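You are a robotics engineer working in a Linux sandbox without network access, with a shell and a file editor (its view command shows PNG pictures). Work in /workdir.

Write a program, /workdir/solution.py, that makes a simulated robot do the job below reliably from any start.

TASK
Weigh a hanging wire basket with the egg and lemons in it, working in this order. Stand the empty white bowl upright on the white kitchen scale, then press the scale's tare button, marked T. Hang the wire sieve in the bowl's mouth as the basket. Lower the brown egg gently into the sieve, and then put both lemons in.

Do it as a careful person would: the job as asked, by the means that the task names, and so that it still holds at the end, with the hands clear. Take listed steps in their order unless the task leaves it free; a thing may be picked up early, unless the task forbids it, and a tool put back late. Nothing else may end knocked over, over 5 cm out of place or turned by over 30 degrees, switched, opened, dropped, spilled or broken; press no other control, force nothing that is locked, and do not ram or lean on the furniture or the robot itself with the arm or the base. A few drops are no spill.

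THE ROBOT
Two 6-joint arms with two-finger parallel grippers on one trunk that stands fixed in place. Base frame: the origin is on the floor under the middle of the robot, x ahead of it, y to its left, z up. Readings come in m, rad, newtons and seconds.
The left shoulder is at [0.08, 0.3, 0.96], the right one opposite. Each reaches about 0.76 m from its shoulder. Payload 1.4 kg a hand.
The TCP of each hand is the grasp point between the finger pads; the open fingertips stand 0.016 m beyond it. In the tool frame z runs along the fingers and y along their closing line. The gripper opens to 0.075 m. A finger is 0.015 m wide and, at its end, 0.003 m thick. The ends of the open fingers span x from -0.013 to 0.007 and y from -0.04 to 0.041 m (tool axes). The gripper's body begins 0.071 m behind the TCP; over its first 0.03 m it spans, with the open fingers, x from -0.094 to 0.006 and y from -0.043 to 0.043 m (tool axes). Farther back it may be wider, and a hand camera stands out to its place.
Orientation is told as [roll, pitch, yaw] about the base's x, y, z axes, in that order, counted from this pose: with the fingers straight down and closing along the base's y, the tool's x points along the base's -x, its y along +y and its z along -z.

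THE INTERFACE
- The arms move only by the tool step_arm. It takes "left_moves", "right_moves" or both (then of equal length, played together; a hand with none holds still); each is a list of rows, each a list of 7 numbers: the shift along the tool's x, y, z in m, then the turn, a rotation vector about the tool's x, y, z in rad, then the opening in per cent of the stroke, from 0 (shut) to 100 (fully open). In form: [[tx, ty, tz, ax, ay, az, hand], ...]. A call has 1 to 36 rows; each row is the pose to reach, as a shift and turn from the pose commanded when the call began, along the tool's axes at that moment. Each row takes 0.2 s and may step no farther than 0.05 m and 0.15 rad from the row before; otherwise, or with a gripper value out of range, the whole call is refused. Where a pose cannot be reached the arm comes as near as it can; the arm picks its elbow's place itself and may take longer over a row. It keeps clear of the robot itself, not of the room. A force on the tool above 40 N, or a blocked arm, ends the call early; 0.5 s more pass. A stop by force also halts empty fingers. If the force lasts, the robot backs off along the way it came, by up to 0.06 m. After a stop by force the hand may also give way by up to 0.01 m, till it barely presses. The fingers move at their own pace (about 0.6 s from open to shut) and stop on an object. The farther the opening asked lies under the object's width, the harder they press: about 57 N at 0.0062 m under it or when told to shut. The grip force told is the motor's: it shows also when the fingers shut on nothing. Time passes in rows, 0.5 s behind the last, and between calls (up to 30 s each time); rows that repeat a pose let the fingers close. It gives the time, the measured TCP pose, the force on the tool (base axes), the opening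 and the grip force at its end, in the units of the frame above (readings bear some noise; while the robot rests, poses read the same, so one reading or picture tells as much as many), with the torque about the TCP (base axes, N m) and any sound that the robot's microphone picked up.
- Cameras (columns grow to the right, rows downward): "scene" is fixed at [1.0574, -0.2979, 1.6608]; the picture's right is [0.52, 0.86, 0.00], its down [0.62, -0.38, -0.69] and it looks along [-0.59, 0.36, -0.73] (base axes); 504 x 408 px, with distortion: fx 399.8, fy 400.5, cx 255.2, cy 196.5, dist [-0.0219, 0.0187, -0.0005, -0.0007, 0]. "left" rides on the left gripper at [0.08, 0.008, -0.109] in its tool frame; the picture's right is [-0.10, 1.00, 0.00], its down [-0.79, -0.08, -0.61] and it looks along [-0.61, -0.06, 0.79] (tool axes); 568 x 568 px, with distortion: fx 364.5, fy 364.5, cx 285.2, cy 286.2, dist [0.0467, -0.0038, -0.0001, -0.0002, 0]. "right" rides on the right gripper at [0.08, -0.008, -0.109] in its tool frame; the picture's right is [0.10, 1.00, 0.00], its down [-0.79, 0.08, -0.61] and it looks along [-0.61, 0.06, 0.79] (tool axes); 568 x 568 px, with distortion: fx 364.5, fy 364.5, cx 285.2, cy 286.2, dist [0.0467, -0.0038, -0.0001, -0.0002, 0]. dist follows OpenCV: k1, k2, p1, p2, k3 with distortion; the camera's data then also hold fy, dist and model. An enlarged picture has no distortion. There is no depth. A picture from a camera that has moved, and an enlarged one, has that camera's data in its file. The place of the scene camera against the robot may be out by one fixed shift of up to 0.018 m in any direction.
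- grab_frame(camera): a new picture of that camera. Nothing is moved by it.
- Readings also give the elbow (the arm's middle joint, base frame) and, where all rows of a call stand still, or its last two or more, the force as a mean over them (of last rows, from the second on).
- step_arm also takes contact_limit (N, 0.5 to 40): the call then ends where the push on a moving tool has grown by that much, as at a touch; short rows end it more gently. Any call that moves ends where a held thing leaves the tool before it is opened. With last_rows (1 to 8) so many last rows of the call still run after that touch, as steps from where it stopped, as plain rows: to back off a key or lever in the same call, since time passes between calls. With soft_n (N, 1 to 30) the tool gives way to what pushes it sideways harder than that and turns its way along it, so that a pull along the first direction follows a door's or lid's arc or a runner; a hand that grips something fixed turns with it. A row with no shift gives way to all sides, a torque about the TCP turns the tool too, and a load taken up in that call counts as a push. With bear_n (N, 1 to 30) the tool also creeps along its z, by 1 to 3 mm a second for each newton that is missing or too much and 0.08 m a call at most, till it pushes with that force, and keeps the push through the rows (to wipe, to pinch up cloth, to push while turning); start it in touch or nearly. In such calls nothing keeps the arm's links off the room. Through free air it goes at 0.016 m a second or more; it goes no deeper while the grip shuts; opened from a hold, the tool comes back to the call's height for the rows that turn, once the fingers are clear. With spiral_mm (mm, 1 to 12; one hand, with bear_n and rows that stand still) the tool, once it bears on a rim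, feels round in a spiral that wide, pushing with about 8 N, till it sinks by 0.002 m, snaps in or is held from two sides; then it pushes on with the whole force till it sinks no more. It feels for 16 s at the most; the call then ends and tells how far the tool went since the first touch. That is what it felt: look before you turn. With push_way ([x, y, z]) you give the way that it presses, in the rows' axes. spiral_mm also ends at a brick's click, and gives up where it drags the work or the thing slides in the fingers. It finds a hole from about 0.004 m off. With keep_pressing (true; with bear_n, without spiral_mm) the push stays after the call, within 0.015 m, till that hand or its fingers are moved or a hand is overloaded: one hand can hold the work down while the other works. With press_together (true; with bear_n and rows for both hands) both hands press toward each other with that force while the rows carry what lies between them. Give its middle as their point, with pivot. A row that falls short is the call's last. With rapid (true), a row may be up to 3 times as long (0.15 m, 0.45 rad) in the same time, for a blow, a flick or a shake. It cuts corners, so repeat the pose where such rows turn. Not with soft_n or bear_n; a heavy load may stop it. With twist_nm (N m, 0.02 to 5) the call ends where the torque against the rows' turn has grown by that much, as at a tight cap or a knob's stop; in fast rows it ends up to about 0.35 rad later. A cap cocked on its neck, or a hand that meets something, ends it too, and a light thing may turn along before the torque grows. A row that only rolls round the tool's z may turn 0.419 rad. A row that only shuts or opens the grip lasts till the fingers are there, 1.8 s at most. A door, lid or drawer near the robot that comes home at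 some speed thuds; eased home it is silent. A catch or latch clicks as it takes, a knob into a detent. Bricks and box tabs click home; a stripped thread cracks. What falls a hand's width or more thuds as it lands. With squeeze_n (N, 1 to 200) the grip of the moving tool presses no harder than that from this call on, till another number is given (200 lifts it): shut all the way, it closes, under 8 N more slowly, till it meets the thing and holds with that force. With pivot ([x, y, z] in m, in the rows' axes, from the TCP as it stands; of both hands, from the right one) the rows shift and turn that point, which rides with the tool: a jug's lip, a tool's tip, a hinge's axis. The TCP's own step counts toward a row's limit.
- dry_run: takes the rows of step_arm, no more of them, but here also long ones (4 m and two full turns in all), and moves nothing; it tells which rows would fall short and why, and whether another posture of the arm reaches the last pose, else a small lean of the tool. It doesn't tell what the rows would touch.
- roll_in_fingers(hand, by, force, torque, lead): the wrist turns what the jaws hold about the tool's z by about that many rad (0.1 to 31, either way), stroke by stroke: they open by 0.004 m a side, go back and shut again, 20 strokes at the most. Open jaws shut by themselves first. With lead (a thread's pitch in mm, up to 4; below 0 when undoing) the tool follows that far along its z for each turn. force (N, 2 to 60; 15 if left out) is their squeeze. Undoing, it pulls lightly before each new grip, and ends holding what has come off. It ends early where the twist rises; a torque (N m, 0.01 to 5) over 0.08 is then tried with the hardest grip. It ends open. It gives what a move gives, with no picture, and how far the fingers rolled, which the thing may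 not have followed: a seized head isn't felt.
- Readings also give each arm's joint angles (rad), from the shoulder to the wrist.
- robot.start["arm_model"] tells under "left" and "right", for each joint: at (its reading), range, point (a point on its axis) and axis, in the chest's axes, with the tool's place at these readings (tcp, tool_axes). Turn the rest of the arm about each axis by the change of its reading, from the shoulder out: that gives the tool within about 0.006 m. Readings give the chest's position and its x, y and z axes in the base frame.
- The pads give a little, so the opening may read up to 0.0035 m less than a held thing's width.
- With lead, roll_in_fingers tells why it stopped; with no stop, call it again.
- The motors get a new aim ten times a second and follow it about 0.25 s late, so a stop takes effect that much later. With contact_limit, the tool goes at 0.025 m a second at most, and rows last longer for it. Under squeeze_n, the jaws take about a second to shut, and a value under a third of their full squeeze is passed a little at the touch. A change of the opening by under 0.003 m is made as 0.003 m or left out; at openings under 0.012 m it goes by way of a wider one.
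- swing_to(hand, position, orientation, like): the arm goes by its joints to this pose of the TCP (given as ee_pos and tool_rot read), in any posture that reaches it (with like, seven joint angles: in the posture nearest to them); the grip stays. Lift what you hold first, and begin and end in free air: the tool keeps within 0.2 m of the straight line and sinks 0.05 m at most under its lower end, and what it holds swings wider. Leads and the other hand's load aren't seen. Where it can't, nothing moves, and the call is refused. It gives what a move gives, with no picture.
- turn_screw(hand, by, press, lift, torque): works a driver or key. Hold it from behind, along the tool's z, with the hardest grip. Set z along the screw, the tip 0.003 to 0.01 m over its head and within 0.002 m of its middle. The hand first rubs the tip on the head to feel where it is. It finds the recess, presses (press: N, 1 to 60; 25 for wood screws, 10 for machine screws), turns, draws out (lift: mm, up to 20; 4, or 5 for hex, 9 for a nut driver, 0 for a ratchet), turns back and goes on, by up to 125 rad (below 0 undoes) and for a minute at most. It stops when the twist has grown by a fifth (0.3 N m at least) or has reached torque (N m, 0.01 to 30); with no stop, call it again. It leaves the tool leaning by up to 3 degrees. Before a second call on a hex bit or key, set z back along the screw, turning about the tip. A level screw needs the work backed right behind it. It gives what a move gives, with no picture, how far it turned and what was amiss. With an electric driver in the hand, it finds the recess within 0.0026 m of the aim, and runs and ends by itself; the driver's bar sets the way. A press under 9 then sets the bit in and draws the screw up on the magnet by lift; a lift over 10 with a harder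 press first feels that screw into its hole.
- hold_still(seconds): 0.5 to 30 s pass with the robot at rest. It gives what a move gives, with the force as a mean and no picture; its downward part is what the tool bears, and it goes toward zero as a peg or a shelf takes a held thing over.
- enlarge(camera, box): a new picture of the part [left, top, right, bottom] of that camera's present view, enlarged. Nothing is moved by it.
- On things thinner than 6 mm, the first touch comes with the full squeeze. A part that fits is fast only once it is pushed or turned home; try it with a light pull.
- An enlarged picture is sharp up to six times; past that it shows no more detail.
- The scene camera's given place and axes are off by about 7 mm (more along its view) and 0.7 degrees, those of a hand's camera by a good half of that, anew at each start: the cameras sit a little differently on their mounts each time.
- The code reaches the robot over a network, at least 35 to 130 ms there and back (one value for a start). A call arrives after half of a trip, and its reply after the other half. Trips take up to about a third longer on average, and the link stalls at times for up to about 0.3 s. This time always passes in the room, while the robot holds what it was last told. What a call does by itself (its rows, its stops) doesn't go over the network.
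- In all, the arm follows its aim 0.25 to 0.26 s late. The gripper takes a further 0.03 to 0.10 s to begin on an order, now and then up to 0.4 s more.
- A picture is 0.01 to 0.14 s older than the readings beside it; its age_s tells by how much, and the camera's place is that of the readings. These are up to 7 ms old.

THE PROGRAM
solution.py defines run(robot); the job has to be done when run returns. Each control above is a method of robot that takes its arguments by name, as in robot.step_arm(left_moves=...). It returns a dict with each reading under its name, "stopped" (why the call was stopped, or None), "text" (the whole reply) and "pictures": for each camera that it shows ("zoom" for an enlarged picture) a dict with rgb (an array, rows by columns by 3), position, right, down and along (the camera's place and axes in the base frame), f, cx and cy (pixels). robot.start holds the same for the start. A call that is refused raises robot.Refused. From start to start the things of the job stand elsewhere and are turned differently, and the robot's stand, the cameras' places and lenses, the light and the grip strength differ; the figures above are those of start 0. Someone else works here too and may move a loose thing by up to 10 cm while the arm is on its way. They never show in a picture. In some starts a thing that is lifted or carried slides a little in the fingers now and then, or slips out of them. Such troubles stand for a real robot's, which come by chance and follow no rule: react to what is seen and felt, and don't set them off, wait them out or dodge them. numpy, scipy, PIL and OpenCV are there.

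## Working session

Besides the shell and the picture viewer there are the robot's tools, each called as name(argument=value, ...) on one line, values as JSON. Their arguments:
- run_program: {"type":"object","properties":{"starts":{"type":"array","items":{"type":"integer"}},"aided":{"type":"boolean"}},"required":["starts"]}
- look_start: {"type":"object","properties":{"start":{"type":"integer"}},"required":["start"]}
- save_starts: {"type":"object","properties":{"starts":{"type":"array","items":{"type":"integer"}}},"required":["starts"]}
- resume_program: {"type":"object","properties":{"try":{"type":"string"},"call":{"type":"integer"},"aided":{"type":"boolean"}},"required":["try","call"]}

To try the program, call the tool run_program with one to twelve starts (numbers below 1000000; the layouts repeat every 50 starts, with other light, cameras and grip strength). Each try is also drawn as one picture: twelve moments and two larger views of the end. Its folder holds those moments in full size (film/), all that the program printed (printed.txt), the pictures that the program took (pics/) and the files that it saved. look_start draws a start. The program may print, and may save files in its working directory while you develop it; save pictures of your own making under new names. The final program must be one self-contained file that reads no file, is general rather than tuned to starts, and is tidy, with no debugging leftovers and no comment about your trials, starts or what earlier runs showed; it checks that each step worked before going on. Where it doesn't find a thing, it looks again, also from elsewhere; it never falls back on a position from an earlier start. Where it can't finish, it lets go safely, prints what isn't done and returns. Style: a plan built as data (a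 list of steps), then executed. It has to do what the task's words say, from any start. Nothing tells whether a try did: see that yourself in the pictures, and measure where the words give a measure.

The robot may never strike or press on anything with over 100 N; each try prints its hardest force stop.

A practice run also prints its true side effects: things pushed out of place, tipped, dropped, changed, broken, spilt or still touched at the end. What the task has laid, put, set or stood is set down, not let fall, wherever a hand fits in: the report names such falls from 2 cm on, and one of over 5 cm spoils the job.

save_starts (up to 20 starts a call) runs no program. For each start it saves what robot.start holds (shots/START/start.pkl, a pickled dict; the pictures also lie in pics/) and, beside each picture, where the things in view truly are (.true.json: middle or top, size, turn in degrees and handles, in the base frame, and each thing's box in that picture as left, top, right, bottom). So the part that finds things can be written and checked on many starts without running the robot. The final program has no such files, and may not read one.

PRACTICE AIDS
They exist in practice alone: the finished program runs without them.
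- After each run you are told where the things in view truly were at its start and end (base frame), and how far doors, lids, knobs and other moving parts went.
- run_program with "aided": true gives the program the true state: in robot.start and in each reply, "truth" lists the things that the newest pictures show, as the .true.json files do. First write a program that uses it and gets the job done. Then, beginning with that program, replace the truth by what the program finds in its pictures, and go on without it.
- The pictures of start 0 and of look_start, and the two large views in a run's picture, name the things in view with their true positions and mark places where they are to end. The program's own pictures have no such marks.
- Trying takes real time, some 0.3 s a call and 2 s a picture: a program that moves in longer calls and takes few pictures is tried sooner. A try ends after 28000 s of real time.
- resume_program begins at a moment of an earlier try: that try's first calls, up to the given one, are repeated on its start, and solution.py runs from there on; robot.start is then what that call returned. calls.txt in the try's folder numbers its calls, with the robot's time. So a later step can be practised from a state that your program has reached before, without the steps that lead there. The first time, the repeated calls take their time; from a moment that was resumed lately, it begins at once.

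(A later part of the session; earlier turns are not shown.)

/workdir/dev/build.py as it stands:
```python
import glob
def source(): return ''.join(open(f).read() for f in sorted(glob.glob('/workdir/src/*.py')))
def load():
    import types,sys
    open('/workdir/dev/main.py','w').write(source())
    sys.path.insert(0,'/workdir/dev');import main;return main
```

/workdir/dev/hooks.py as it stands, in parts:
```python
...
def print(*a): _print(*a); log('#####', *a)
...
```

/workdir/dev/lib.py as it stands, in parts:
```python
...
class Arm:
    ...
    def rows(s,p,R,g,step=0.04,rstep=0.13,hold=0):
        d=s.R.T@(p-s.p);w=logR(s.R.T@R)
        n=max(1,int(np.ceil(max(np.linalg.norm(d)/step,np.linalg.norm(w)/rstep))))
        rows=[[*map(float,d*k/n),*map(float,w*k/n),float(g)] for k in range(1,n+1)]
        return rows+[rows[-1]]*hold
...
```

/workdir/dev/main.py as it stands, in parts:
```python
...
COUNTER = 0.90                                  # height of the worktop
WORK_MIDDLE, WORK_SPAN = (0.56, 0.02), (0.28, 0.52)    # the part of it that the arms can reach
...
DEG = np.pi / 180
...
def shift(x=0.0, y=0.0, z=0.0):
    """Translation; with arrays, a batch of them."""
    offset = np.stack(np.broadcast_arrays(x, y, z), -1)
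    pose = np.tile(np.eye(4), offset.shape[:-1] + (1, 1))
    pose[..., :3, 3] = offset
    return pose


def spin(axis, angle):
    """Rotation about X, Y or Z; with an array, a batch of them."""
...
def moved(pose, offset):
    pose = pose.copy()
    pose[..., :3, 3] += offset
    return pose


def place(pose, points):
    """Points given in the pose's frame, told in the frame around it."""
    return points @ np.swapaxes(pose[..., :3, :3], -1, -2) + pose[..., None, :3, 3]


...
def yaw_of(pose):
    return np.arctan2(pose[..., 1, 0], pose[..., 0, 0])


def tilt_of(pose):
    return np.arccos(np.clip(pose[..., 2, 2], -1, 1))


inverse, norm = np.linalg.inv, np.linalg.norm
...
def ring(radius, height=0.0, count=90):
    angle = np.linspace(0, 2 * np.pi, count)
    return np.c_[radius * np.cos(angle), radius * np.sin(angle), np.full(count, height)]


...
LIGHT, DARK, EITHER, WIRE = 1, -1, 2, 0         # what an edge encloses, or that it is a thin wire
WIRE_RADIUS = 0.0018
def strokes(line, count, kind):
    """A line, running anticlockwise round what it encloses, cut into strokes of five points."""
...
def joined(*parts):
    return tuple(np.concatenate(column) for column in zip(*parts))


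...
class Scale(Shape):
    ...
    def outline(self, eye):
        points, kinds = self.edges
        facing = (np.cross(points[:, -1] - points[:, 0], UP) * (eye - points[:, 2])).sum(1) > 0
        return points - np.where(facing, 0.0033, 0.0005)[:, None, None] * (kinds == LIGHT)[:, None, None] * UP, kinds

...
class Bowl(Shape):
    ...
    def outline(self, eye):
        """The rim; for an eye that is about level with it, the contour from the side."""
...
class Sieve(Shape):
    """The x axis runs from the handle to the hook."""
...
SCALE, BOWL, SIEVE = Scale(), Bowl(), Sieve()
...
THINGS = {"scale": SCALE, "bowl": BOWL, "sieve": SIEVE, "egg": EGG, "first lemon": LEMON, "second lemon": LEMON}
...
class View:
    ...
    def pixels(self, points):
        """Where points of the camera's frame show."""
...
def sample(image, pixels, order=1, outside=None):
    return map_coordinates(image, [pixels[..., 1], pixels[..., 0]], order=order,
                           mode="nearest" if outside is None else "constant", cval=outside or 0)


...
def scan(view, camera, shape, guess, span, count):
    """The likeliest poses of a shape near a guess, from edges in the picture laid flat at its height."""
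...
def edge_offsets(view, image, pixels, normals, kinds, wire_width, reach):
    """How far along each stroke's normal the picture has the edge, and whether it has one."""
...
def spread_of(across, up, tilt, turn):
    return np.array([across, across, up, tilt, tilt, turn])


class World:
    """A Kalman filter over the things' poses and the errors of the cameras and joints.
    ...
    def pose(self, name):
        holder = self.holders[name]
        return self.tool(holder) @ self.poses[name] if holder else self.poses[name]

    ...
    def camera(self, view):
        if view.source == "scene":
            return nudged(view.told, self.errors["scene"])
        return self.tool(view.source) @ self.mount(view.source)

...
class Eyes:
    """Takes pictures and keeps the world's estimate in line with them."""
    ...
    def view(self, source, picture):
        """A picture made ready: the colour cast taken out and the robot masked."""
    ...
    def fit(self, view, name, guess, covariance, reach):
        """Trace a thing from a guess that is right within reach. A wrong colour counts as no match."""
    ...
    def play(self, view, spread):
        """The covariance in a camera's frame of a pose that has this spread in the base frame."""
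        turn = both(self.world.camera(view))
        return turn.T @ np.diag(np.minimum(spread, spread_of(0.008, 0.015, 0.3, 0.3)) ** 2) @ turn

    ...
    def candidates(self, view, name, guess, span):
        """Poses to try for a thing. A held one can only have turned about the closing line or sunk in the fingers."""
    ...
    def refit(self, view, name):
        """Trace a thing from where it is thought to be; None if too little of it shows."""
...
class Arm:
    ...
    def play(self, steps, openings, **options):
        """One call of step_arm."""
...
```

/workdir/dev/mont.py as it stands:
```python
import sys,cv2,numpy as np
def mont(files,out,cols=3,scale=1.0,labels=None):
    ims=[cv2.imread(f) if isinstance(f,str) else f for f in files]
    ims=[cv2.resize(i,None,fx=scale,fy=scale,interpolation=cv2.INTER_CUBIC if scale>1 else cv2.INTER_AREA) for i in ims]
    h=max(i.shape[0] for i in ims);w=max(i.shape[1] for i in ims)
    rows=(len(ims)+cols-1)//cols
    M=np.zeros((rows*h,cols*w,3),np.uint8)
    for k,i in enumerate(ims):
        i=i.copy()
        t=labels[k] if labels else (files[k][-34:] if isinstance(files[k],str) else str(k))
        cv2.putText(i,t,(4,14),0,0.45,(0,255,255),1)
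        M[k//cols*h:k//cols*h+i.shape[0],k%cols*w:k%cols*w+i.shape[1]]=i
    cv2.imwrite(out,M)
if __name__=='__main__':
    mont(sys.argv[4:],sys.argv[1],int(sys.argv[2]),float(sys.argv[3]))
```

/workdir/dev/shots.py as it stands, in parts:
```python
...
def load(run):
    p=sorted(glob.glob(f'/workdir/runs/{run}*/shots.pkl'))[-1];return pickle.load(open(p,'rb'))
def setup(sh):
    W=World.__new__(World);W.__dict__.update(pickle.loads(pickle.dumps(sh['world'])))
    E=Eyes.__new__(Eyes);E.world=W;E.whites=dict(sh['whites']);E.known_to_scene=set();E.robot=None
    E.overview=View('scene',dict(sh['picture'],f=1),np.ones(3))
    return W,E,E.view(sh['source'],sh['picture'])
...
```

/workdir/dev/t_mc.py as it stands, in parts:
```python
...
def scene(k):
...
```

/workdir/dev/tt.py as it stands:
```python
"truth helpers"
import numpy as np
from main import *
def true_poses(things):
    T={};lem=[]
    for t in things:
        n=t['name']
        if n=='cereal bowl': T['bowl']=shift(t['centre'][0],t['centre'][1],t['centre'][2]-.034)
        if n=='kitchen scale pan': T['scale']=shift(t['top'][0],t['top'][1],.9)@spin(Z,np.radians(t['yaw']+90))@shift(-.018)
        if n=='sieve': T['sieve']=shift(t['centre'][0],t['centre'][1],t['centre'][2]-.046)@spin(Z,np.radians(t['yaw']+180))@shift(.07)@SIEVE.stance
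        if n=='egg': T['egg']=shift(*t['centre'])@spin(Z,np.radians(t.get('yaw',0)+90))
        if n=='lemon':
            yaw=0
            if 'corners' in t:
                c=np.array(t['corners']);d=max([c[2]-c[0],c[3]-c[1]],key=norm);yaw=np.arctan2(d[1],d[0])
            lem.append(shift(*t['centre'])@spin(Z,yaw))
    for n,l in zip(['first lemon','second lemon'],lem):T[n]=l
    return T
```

View /workdir/view/a.png

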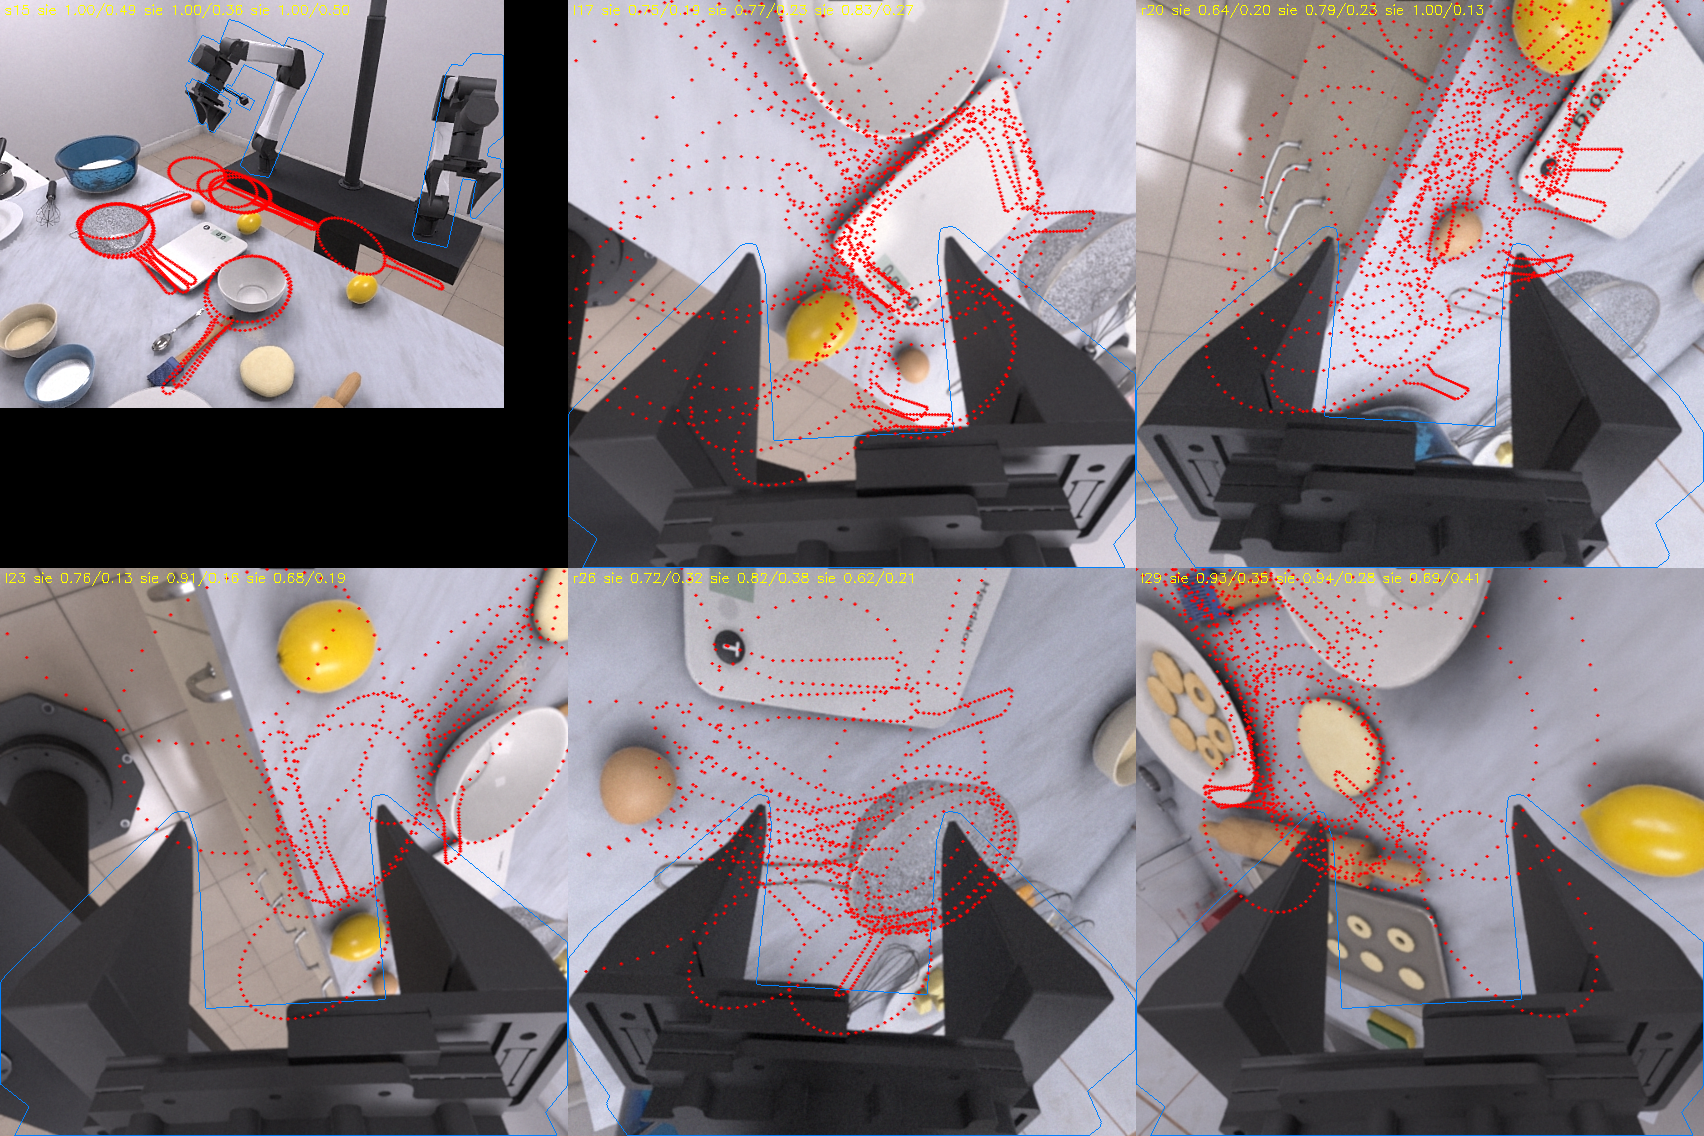

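```bash
cd /workdir/dev; python3 - <<'E'
from shots import *
import tt
S={s['call']:s for s in load('016_start109')}
W,E,v=setup(S[15]);T=tt.true_poses(S[15]['truth'])
cam=W.camera(v);print(cam[:3,3])
for n in T:
    eye=(inverse(T[n])@cam)[:3,3];print(n,'slope',(eye[2]-THINGS[n].height)/np.hypot(*eye[:2]))
E
grep -h "look sieve\|find sieve" ../runs/016_start101/log.txt | cut -c1-250 | head -9; echo; grep -h "look sieve\|find sieve" ../runs/015_start17/log.txt | cut -c1-250 | head -4; cat t_find.py; ls ../shots
```

```text
[1.1 0.5 1.6]
bowl slope 0.9763625505156045
scale slope 0.8413026461626945
sieve slope 0.5865786906414999
egg slope 0.6613844656927835
first lemon slope 0.7341112354883984
second lemon slope 0.9512238217592041
[  9   6.3] look sieve 0.58 [s8:1.00/0.38/0.9 s8:1.00/0.58/0.8 s9:1.00/0.61/0.8 s9:1.00/0.59/2.0 s9:1.00/0.44/1.7 s9:1.00/0.40/1.0 s9:1.00/0.37/2.2 s9:1.00/0.39/2.0 s9:1.00/0.60/2.5 s9:1.00/0.50/4.4 s9:1.00/0.40/2.3 s9:1.00/0.28/2.2 s9:1.00/0.36/2.3 
[ 21 105.4] look sieve 0.81 [s21:0.84/0.42/0.9 s21:0.72/0.38/0.6 r20:0.69/0.81/0.5 r20:0.69/0.67/1.0] at [ 619.5 -191.   900. ] yaw -2 tilt 6.8 err [1.  1.3 0.8]
[ 21 105.4] find sieve [] at [ 619.5 -191.   900. ] yaw -2 tilt 6.8 err [1.  1.3 0.8]
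[ 46 157.1] look sieve 0.56 [s45:1.00/0.53/2.5 s45:1.00/0.56/2.5 s46:1.00/0.60/2.8 s46:1.00/0.59/146.1 s46:1.00/0.45/46.7 s46:1.00/0.39/142.9 s46:1.00/0.37/67.7 s46:1.00/0.46/34.2 s46:1.00/0.60/6.8 s46:1.00/0.54/147.9 s46:1.00/0.39/47.1 s46:1.00/0.29
[ 82 224.0] look sieve 0.62 [s81:1.00/0.62/1.3 s81:1.00/0.60/1.3 s82:1.00/0.61/2.6 s82:0.98/0.52/190.4 s82:1.00/0.48/195.5 s82:1.00/0.45/61.9 s82:1.00/0.39/41.1 s82:1.00/0.35/57.8 s82:1.00/0.63/4.9 s82:1.00/0.43/63.9 s82:1.00/0.39/193.0 s82:1.00/0.31
[106 265.7] look sieve 0.63 [s105:1.00/0.61/1.4 s105:1.00/0.63/1.4 s106:1.00/0.62/2.6 s106:0.98/0.53/190.5 s106:1.00/0.45/196.4 s106:1.00/0.45/63.5 s106:1.00/0.47/45.6 s106:1.00/0.35/54.7 s106:1.00/0.61/4.9 s106:1.00/0.40/65.2 s106:1.00/0.40/190.1 s1
[111 285.2] look sieve 0.79 [s110:0.87/0.57/1.5 s110:0.87/0.56/1.5 r109:0.73/0.74/0.6 r109:0.72/0.79/0.6 s111:0.98/0.51/190.8 s111:1.00/0.47/196.1 s111:0.87/0.54/4.3 s111:1.00/0.41/74.0 s111:1.00/0.46/35.5 s111:1.00/0.47/57.6 s111:1.00/0.41/190.9 s11
[115 307.5] look sieve 0.87 [s114:0.79/0.58/1.6 s114:0.79/0.61/1.6 r113:0.63/0.87/0.9 s115:0.98/0.51/198.9 s115:1.00/0.47/206.5 s115:1.00/0.45/83.1 s115:0.80/0.56/1.9 s115:1.00/0.45/36.2 s115:0.92/0.48/57.8 s115:1.00/0.40/198.6 s115:0.81/0.58/6.5 s11
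[121 327.5] look sieve 0.93 [s120:0.70/0.59/1.4 s120:0.70/0.59/1.5 r119:0.59/0.93/0.4 s121:0.97/0.54/202.6 s121:1.00/0.50/88.0 s121:1.00/0.44/209.8 s121:1.00/0.44/128.5 s121:0.97/0.47/38.8 s121:0.92/0.48/67.0 s121:1.00/0.40/85.3 s121:1.00/0.40/200.0 

[ 17  17.3] look sieve 0.56 [s16:1.00/0.56/1.0 s16:1.00/0.52/0.5 s17:1.00/0.60/1.0 s17:1.00/0.33/2.7 s17:0.91/0.36/0.7 s17:1.00/0.48/0.8 s17:1.00/0.34/2.4 s17:1.00/0.39/0.8 s17:1.00/0.60/4.7 s17:1.00/0.34/5.3 s17:1.00/0.32/3.2 s17:1.00/0.35/6.1 s17:1
[ 29 119.7] look sieve 0.85 [s29:0.89/0.06/0.1 s29:0.88/0.50/1.2 r28:0.94/0.81/0.5 r28:0.94/0.85/1.3] at [ 717.6 -196.   900. ] yaw -1 tilt 6.5 err [-0.6 -5.3  1.2]
[ 29 119.7] find sieve [] at [ 717.6 -196.   900. ] yaw -1 tilt 6.5 err [-0.6 -5.3  1.2]
[ 53 167.8] look sieve 0.75 [s52:1.00/0.41/2.5 s52:1.00/0.60/3.0 s53:1.00/0.75/4.5 s53:1.00/0.48/57.1 s53:1.00/0.51/37.5 s53:1.00/0.46/74.1 s53:1.00/0.54/176.3 s53:1.00/0.48/22.1 s53:1.00/0.35/53.6 s53:1.00/0.37/62.3 s53:1.00/0.44/39.4 s53:0.96/0.32/
"search in the start pictures without any zoom: best true and best false candidate"
import build;M=build.load()
from main import *
import pickle,json,glob,tt,sys,time
from multiprocessing import Pool
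class R: pass
def one(s):
    d=pickle.load(open(f'/workdir/shots/{s}/start.pkl','rb'))
    T=tt.true_poses(json.load(open(glob.glob(f'/workdir/shots/{s}/pics/*scene.true.json')[0]))['things'])
    r=R();r.start=d;W=World(d);E=Eyes(r,W);v=E.view('scene',d['pictures']['scene']);out=f'{s:2d}'
    for n in ['scale','bowl','sieve','egg','first lemon']:
        sh=THINGS[n];g=shift(*WORK_MIDDLE,COUNTER)@sh.stance;sp=spread_of(0.1,sh.slack,sh.wobble,sh.turn)
        cov=E.play(v,np.maximum(sp,spread_of(0,.012,2*DEG,0)));tr=[];fa=[]
        for k,p in enumerate(scan(v,W.camera(v),sh,g,WORK_SPAN,6)):
            f=E.fit(v,n,p,cov,.005)
            ok=any(norm((p-T[m])[:2,3])<.035 and (sh.period<4 or sh is BOWL or abs((yaw_of(p)-yaw_of(T[m])+np.pi)%(2*np.pi)-np.pi)<.3) for m in T if THINGS[m] is sh)
            if f.shown>.4:(tr if ok else fa).append((f.match,k))
        out+=f" | {n[-5:]} "+','.join(f'{m:.2f}#{k}' for m,k in tr[:2]).ljust(6)+f' x{max(fa,default=(0,0))[0]:.2f}'
    return out
if __name__=='__main__':
    print('\n'.join(Pool(2).map(one,range(20))))
0
1
10
11
12
13
14
15
16
17
18
19
2
3
4
5
6
7
8
9
```

```bash
cd /workdir/dev; cat > t_z.py <<'E'
"t_z.py name scale run:call ... : raw picture beside the traced outline (green agrees)"
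from shots import *
import tt
n=sys.argv[1];o=[];lab=[]
for a in sys.argv[3:]:
    r,c=a.split(':');sh={s['call']:s for s in load(r)}[int(c)];W,E,v=setup(sh)
    T=tt.true_poses(sh['truth']);g=W.pose(n) if n in W.poses else T[n]
    f=E.fit(v,n,g,E.play(v,spread_of(.008,.012,2*DEG,.1)),.006)
    s=THINGS[n];pts,kinds=s.outline(inverse(f.relative)[:3,3]);pts=place(f.relative,pts);px=v.pixels(pts)
    al=px[:,-1]-px[:,0];nm=al[:,::-1]*(-1,1)/norm(al,axis=1,keepdims=True);d=pts[:,2,2];F=v.picture['f']
    off,found=edge_offsets(v,v.channels[s.channel],px,nm,kinds,WIRE_RADIUS*F/d,2.5);ok=found&(abs(off)<1.8*np.hypot(.5,.6*s.slack*F/d))
    lo=np.maximum(px.reshape(-1,2).min(0)-25,0).astype(int);hi=(px.reshape(-1,2).max(0)+25).astype(int)
    raw=lib.bgr(v.picture['rgb'])[lo[1]:hi[1],lo[0]:hi[0]];k=float(sys.argv[2])/max(raw.shape[:2]);raw=cv2.resize(raw,None,fx=k,fy=k,interpolation=cv2.INTER_CUBIC);im=raw.copy()
    for p,g_,f_ in zip(px[:,2],ok,found):cv2.circle(im,tuple(np.int32((p-lo+.5)*k)),2,(0,255,0) if g_ else (0,200,255) if f_ else (0,0,255),-1)
    o+=[raw,im];lab+=[a,f'{f.match:.2f} wire {WIRE_RADIUS*F/d.mean():.1f}px']
mont(o,'/workdir/view/a.png',4 if len(o)>2 else 2,1,lab)
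E
python3 t_z.py sieve 430 016_start109:15 016_start101:8 015_start17:16 016_start101:45
```

```text
(no output)
```

View /workdir/view/a.png

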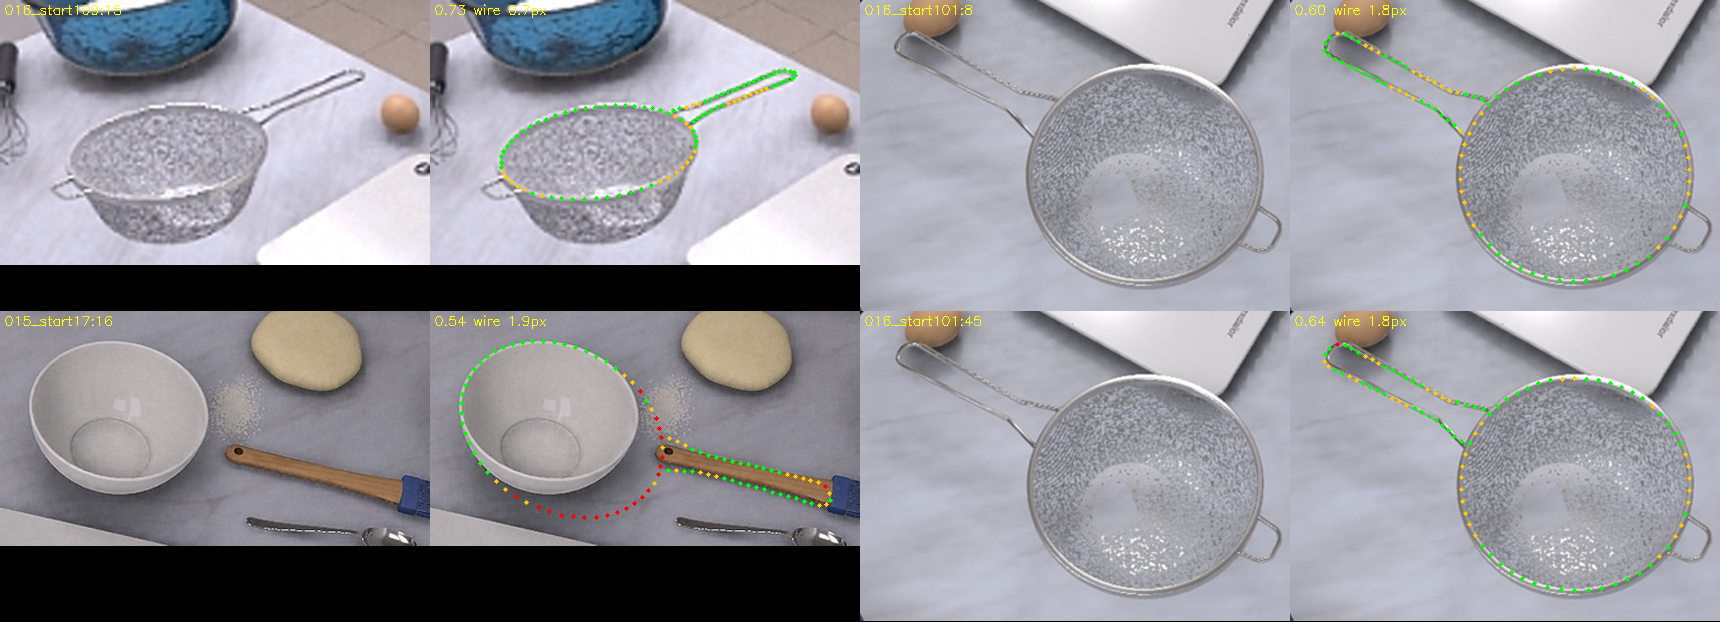

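```bash
cd /workdir/dev; cat > mkset.py <<'E'
"collect views of the sieve with its pose, for benchmarks"
from shots import *
import tt,os
out=[];scenes=[]
for p in sorted(glob.glob('/workdir/runs/01[2-9]*/shots.pkl')):
    S=pickle.load(open(p,'rb'));r=p.split('/')[-2];k=0
    first=None
    for sh in S:
        w=sh['world']
        if sh['source']=='scene' and 'dist' in sh['picture'] and sh['truth'] and 'bowl' in w['poses'] and 'sieve' not in w['poses'] and first is None:
            first=sh;scenes.append((r,sh))
        fs=[f for f in sh['fits'] if f['name']=='sieve']
        if not fs or 'sieve' not in w['poses'] or not sh['truth']: continue
        t=[t for t in sh['truth'] if t['name']=='sieve']
        W=World.__new__(World);W.__dict__.update(w)
        if not t or norm((W.pose('sieve')@shift(-.0625,0,.0545))[:3,3]-t[0]['centre'])>.025: continue
        if fs[0]['shown']<.45: continue
        k+=1
        if k%3==1: out.append((r,dict(sh,fits=fs[:1])))
pickle.dump(out,open('/tmp/sieve_set.pkl','wb'));pickle.dump(scenes,open('/tmp/scene_set.pkl','wb'))
print(len(out),len(scenes),Counter(sh['source'] for r,sh in out))
E
python3 mkset.py; ls -la /tmp/*_set.pkl
cat > t_rim.py <<'E'
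"profiles across the rim and the handle, in mm, averaged over views"
from shots import *
import matplotlib
E
python3 -c "import matplotlib; print(matplotlib.__version__)"; grep -n "WIRE" ../src/*.py
```

```text
404 40 Counter({'scene': 261, 'right': 79, 'left': 64})
-rw-r--r-- 1 agent agent  26886774 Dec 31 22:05 /tmp/scene_set.pkl
-rw-r--r-- 1 agent agent 321434228 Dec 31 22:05 /tmp/sieve_set.pkl
../src/b_shapes.py:5:LIGHT, DARK, EITHER, WIRE = 1, -1, 2, 0         # what an edge encloses, or that it is a thin wire
../src/b_shapes.py:6:WIRE_RADIUS = 0.0018
../src/b_shapes.py:39:        line = strokes(np.c_[self.profile, self.profile[:, 0] * 0], 40, WIRE)[0].reshape(-1, 3)[:, :2]
../src/b_shapes.py:128:    edges = joined(strokes(ring(radius, height), 56, WIRE), strokes(prong, 22, WIRE),
../src/b_shapes.py:129:                   strokes(prong * (1, -1, 1), 22, WIRE))
../src/c_vision.py:113:    response = np.where(kinds == WIRE, ridge, np.where(kinds == EITHER, np.abs(slope), slope * kinds) - texture)
../src/c_vision.py:149:        offsets, found = edge_offsets(view, image, pixels, normals, kinds, WIRE_RADIUS * f / depth, reach)Traceback (most recent call last):
  File "<string>", line 1, in <module>
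    import matplotlib; print(matplotlib.__version__)
    ^^^^^^^^^^^^^^^^^
ModuleNotFoundError: No module named 'matplotlib'
```

```bash
cd /workdir/dev; cat > t_rim.py <<'E'
"unrolled rim and prongs of several views"
from shots import *
D=pickle.load(open('/tmp/sieve_set.pkl','rb'));rng=np.random.default_rng(1);rows=[]
D=[d for d in D if d[1]['fits'][0]['shown']>.85]
low=sorted(D,key=lambda d:d[1]['fits'][0]['match'])
print(np.percentile([d[1]['fits'][0]['match'] for d in D],[0,5,25,50,75])*100,len(D))
for r,sh in low[:12:2]+[D[i] for i in rng.choice(len(D),10)]:
    W,E,v=setup(sh);f=E.refit(v,'sieve')
    o=np.arange(-10,10.1,.4)*1e-3;a=np.linspace(0,2*np.pi,700)
    rim=np.stack(np.broadcast_arrays((SIEVE.radius+o[:,None])*np.cos(a),(SIEVE.radius+o[:,None])*np.sin(a),SIEVE.height),-1)
    x=np.linspace(-.245,-.08,412);y=np.arange(-25,25.1,1)*1e-3
    han=np.stack(np.broadcast_arrays(x,y[:,None],SIEVE.height),-1)
    im=np.concatenate([np.stack([sample(np.float32(v.picture['rgb'][...,c]),v.pixels(place(f.relative,p))) for c in(2,1,0)],-1) for p in(rim,han)],1)
    im=np.ascontiguousarray(np.uint8(np.clip((im-im.mean())*1.6+128,0,255)));im[25,:700:6]=(0,0,255)
    for s in(1,-1):
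        for xx in range(0,412,8):im[int(round(25+s*1e3*np.interp(x[xx],SIEVE.prong[::-1,0],SIEVE.prong[::-1,1]))),700+xx]=(0,0,255)
    im=cv2.copyMakeBorder(im,0,3,130,0,0);cv2.putText(im,f"{r[1:].replace('_start',' ')} {sh['source'][0]}{sh['call']}",(2,18),0,.45,(0,255,255));cv2.putText(im,f"{f.match:.2f}",(2,40),0,.45,(0,255,255));rows.append(im)
cv2.imwrite('/workdir/view/a.png',np.concatenate(rows))
E
python3 t_rim.py
```

```text
[ 5.6 54.  71.  78.  84. ] 183
```

View /workdir/view/a.png

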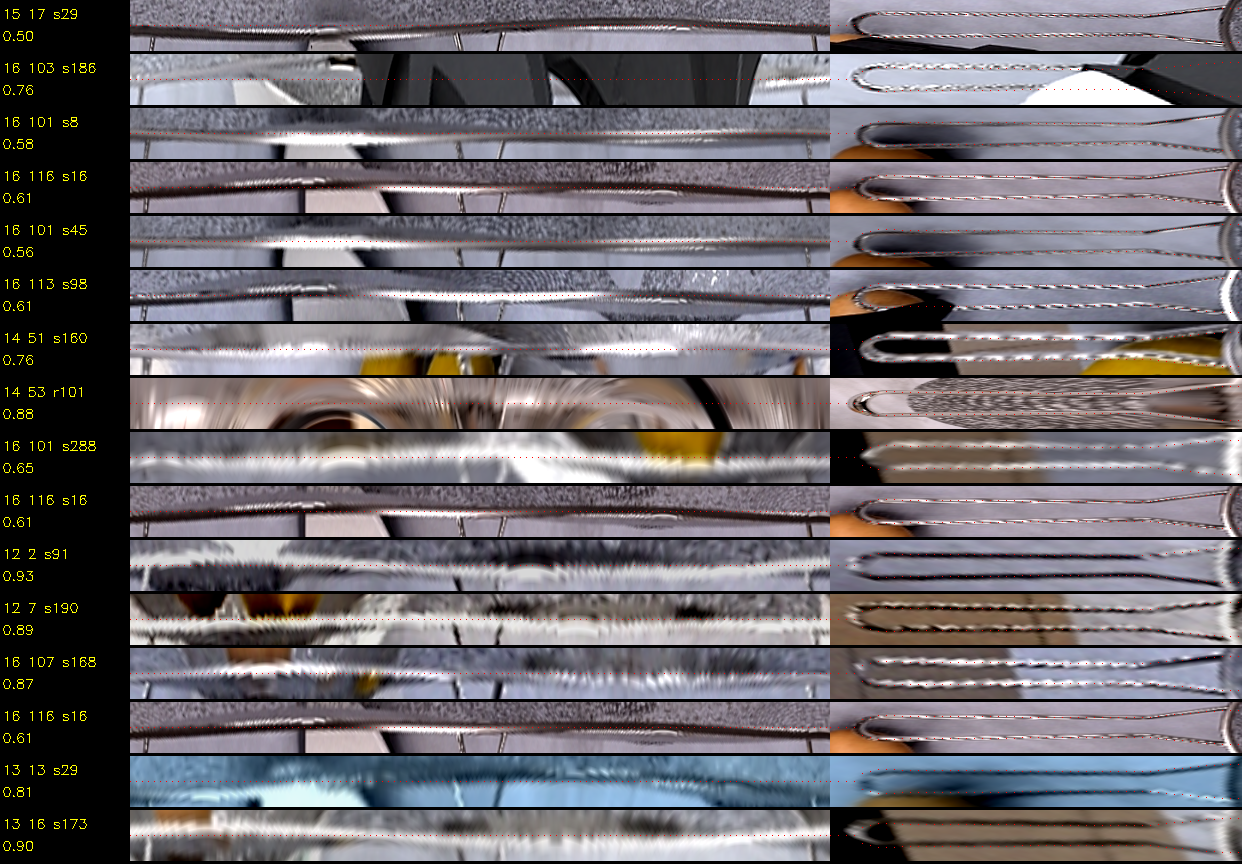

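```bash
cd /workdir/dev; cat > t_par.py <<'E'
from shots import *
import main
from multiprocessing import Pool
D=pickle.load(open('/tmp/sieve_set.pkl','rb'))
D=[d for d in D if d[1]['fits'][0]['match']>.3][::2]
V=[setup(sh) for r,sh in D]
def run_(p):
    rad,wire,slack,end=p
    main.WIRE_RADIUS=wire;Sieve.slack=slack;pr=Sieve.prong.copy();pr[2:,0]+=end
    SIEVE.edges=joined(strokes(ring(rad,SIEVE.height),56,WIRE),strokes(pr,22,WIRE),strokes(pr*(1,-1,1),22,WIRE))
    T=[];F=[];G=[];H=[];rng=np.random.default_rng(0)
    for (r,sh),(W,E,v) in zip(D,V):
        E.blocked=lambda n,c,p,f=Eyes.blocked,E=E:f(E,n,c,p)
        f=E.refit(v,'sieve')
        if not f: continue
        (T if sh['source']=='scene' else H).append(f.match);P=W.pose('sieve');cov=E.play(v,spread_of(.008,.012,2*DEG,.3))
        if rng.random()<.6: continue
        f=E.fit(v,'sieve',P@spin(Z,rng.uniform(.4,5.9)),cov,.006)
        if f.shown>.35:F.append(f.match)
        a=rng.uniform(0,6.3);f=E.fit(v,'sieve',moved(P,rng.uniform(.025,.06)*np.array([np.cos(a),np.sin(a),0])),cov,.006)
        if f.shown>.35:G.append(f.match)
    q=lambda x,p:np.round(np.percentile(x,p)*100)
    return f'{p} scene{q(T,[2,10,25,50])} hand{q(H,[2,10,50])} turned{q(F,[50,90])} shifted{q(G,[50,90,100])}'
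if __name__=='__main__':
    print(len(D))
    for l in Pool(2).imap(run_,eval(sys.argv[1])):print(l,flush=True)
E
time python3 t_par.py "[(.0858,.0018,.0012,0),(.0866,.0018,.0012,0),(.0858,.0018,.0012,.002),(.0858,.0024,.0012,0),(.0858,.0018,.0018,0),(.0866,.0018,.0012,.002)]"
```

```text
200
(0.0858, 0.0018, 0.0012, 0) scene[61. 66. 73. 81.] hand[67. 73. 86.] turned[55. 67.] shifted[26. 47. 78.]
(0.0866, 0.0018, 0.0012, 0) scene[66. 72. 76. 82.] hand[63. 71. 86.] turned[54. 69.] shifted[25. 44. 76.]
(0.0858, 0.0018, 0.0012, 0.002) scene[61. 68. 74. 81.] hand[67. 72. 87.] turned[54. 67.] shifted[27. 47. 78.]
(0.0858, 0.0024, 0.0012, 0) scene[64. 69. 74. 82.] hand[59. 71. 88.] turned[54. 69.] shifted[24. 49. 71.]
(0.0858, 0.0018, 0.0018, 0) scene[67. 74. 79. 85.] hand[74. 80. 92.] turned[57. 74.] shifted[30. 53. 81.]
(0.0866, 0.0018, 0.0012, 0.002) scene[65. 72. 77. 82.] hand[63. 70. 87.] turned[54. 68.] shifted[25. 44. 75.]
real	0m58.338s
user	1m45.827s
sys	0m1.357s
```

```bash
cd /workdir/dev; cat > t_rank.py <<'E'
"rank of the true sieve pose among the scan's candidates in whole scene pictures"
from shots import *
import tt
from multiprocessing import Pool
D=pickle.load(open('/tmp/scene_set.pkl','rb'))
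def one(i):
    r,sh=D[i];W,E,v=setup(sh);T=tt.true_poses(sh['truth']);cam=W.camera(v)
    g=shift(*WORK_MIDDLE,COUNTER)@SIEVE.stance
    C=scan(v,cam,SIEVE,g,WORK_SPAN,20)
    k=[k for k,p in enumerate(C) if norm((p-T['sieve'])[:2,3])<.035 and abs(yaw_of(p)-yaw_of(T['sieve']))<.2]
    eye=(inverse(C[k[0]] if k else T['sieve'])@cam)[:3,3]
    return f"{r.split('start')[1]}:#{k[0] if k else None}/{(eye[2]-SIEVE.height)/np.hypot(*eye[:2]):.2f}"
if __name__=='__main__':print(' '.join(Pool(2).map(one,range(len(D)))))
E
time python3 t_rank.py
```

```text
10:#0/0.92 2:#0/1.16 4:#0/0.61 6:#0/1.35 7:#0/1.04 9:#0/1.07 11:#0/1.31 12:#0/1.68 13:#0/1.35 14:#0/0.84 15:#0/0.92 16:#0/0.79 5:#0/1.16 8:#0/1.11 17:#0/2.63 18:#0/0.59 19:#0/0.91 50:#0/0.98 51:#0/0.91 52:#0/1.38 53:#0/0.82 54:#0/2.12 104:#0/2.10 17:#0/2.63 19:#0/0.91 52:#0/1.38 53:#0/0.82 56:#0/1.25 100:#0/1.13 101:#0/1.96 103:#0/1.06 105:#0/0.92 107:#0/0.70 109:#0/0.59 110:#1/0.68 112:#0/0.82 113:#0/1.10 115:#0/0.99 116:#2/1.65 118:#0/1.02
real	1m32.710s
user	2m58.969s
sys	0m3.299s
```

save_starts(starts=[200,201,202,203,204,205,206,207,208,209,210,211,212,213,214,215,216,217,218,219])

```text
shots/200: start.pkl, pics/000_scene.true.json, pics/000_right.true.json, pics/000_left.true.json
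shots/201: start.pkl, pics/000_scene.true.json, pics/000_right.true.json, pics/000_left.true.json
shots/202: start.pkl, pics/000_scene.true.json, pics/000_right.true.json, pics/000_left.true.json
shots/203: start.pkl, pics/000_scene.true.json, pics/000_right.true.json, pics/000_left.true.json
shots/204: start.pkl, pics/000_scene.true.json, pics/000_right.true.json, pics/000_left.true.json
shots/205: start.pkl, pics/000_scene.true.json, pics/000_right.true.json, pics/000_left.true.json
shots/206: start.pkl, pics/000_scene.true.json, pics/000_right.true.json, pics/000_left.true.json
shots/207: start.pkl, pics/000_scene.true.json, pics/000_right.true.json, pics/000_left.true.json
shots/208: start.pkl, pics/000_scene.true.json, pics/000_right.true.json, pics/000_left.true.json
shots/209: start.pkl, pics/000_scene.true.json, pics/000_right.true.json, pics/000_left.true.json
shots/210: start.pkl, pics/000_scene.true.json, pics/000_right.true.json, pics/000_left.true.json
shots/211: start.pkl, pics/000_scene.true.json, pics/000_right.true.json, pics/000_left.true.json
shots/212: start.pkl, pics/000_scene.true.json, pics/000_right.true.json, pics/000_left.true.json
shots/213: start.pkl, pics/000_scene.true.json, pics/000_right.true.json, pics/000_left.true.json
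shots/214: start.pkl, pics/000_scene.true.json, pics/000_right.true.json, pics/000_left.true.json
shots/215: start.pkl, pics/000_scene.true.json, pics/000_right.true.json, pics/000_left.true.json
shots/216: start.pkl, pics/000_scene.true.json, pics/000_right.true.json, pics/000_left.true.json
shots/217: start.pkl, pics/000_scene.true.json, pics/000_right.true.json, pics/000_left.true.json
shots/218: start.pkl, pics/000_scene.true.json, pics/000_right.true.json, pics/000_left.true.json
shots/219: start.pkl, pics/000_scene.true.json, pics/000_right.true.json, pics/000_left.true.json
```

```bash
cd /workdir/dev; cat > t_rank2.py <<'E'
"match of the true candidate and of the best false one in whole scene pictures"
from shots import *
import tt,json,main
from multiprocessing import Pool
D=pickle.load(open('/tmp/scene_set.pkl','rb'))
class R:pass
def case(i):
    if i<len(D):
        r,sh=D[i];W,E,v=setup(sh);return r.split('start')[1],W,E,v,tt.true_poses(sh['truth'])
    s=200+i-len(D);d=pickle.load(open(f'/workdir/shots/{s}/start.pkl','rb'));r=R();r.start=d;W=World(d);E=Eyes(r,W)
    return str(s),W,E,E.view('scene',d['pictures']['scene']),tt.true_poses(json.load(open(glob.glob(f'/workdir/shots/{s}/pics/*scene.true.json')[0]))['things'])
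def one(i):
    r,W,E,v,T=case(i)
    g=shift(*WORK_MIDDLE,COUNTER)@SIEVE.stance;sp=spread_of(0.1,SIEVE.slack,SIEVE.wobble,SIEVE.turn)
    cov=E.play(v,np.maximum(sp,spread_of(0,.012,2*DEG,0)));tr=[];fa=[]
    try: C=pickle.load(open(f'/tmp/cand{i}.pkl','rb'))
    except Exception: C=E.candidates(v,'sieve',g,WORK_SPAN);pickle.dump(C,open(f'/tmp/cand{i}.pkl','wb'))
    for p in C:
        f=E.fit(v,'sieve',p,cov,.006)
        ok=norm((p-T['sieve'])[:2,3])<.035 and abs(yaw_of(p)-yaw_of(T['sieve']))<.2 and tilt_of(p)<.15
        if f.shown>.35:(tr if ok else fa).append(f.match)
    return r,max(tr,default=0),max(fa,default=0)
if __name__=='__main__':
    o=Pool(2).map(one,range(len(D)+20))
    print(' '.join(f'{r}:{t*100:.0f}/{f*100:.0f}' for r,t,f in o))
    print('true',np.percentile([x[1] for x in o],[0,5,25,50])*100,'false',np.percentile([x[2] for x in o],[50,90,100])*100,'wrong best',sum(t<=f for r,t,f in o))
E
time python3 t_rank2.py; python3 - <<'E'
from t_rank2 import *
i=[r for r,s in D].index('016_start109');r,W,E,v,T=case(i);C=pickle.load(open(f'/tmp/cand{i}.pkl','rb'));cam=W.camera(v)
for g in (C[0],T['sieve']):
  for sp in (spread_of(.1,.012,2*DEG,1),spread_of(.1,.012,4*DEG,1)):
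    f=E.fit(v,'sieve',g,E.play(v,sp),.006);P=cam@f.relative
    print(g[:3,3]*1e3,np.degrees(yaw_of(g)).round(1),'->',P[:3,3]*1e3,np.degrees(Rotation.from_matrix(P[:3,:3]).as_euler('xyz')),f.match)
E
```

```text
10:78/61 2:93/60 4:73/49 6:71/57 7:96/79 9:74/59 11:82/56 12:87/57 13:87/50 14:84/56 15:81/61 16:77/59 5:94/64 8:100/67 17:61/68 18:74/41 19:77/55 50:79/59 51:82/56 52:80/61 53:82/59 54:73/62 104:73/56 17:61/68 19:76/56 52:80/62 53:82/58 56:81/61 100:77/57 101:62/62 103:73/61 105:88/53 107:78/49 109:49/50 110:78/59 112:81/61 113:75/53 115:83/56 116:71/56 118:74/54 200:78/64 201:72/60 202:84/51 203:68/59 204:81/60 205:66/55 206:83/65 207:65/54 208:79/52 209:0/65 210:0/53 211:85/61 212:69/63 213:73/52 214:90/71 215:79/57 216:89/59 217:54/54 218:64/56 219:84/72
true [ 0.  53.8 72.8 78. ] false [59.  65.2 79. ] wrong best 7
[ 716. -294.  900.] -2.5 -> [ 721.4 -293.5  903.4] [ 0.7 -7.  -4.9] 0.49
[ 716. -294.  900.] -2.5 -> [ 721.5 -293.3  903.6] [ 0.9 -7.  -5.1] 0.52
[ 720. -290.  900.] 0.0 -> [ 724.2 -289.1  907.1] [ 0.9 -6.2  0.3] 0.73
[ 720. -290.  900.] 0.0 -> [ 724.1 -289.8  906.6] [ 1.  -6.1 -0. ] 0.74
real	8m3.549s
user	14m42.471s
sys	0m12.707s
```

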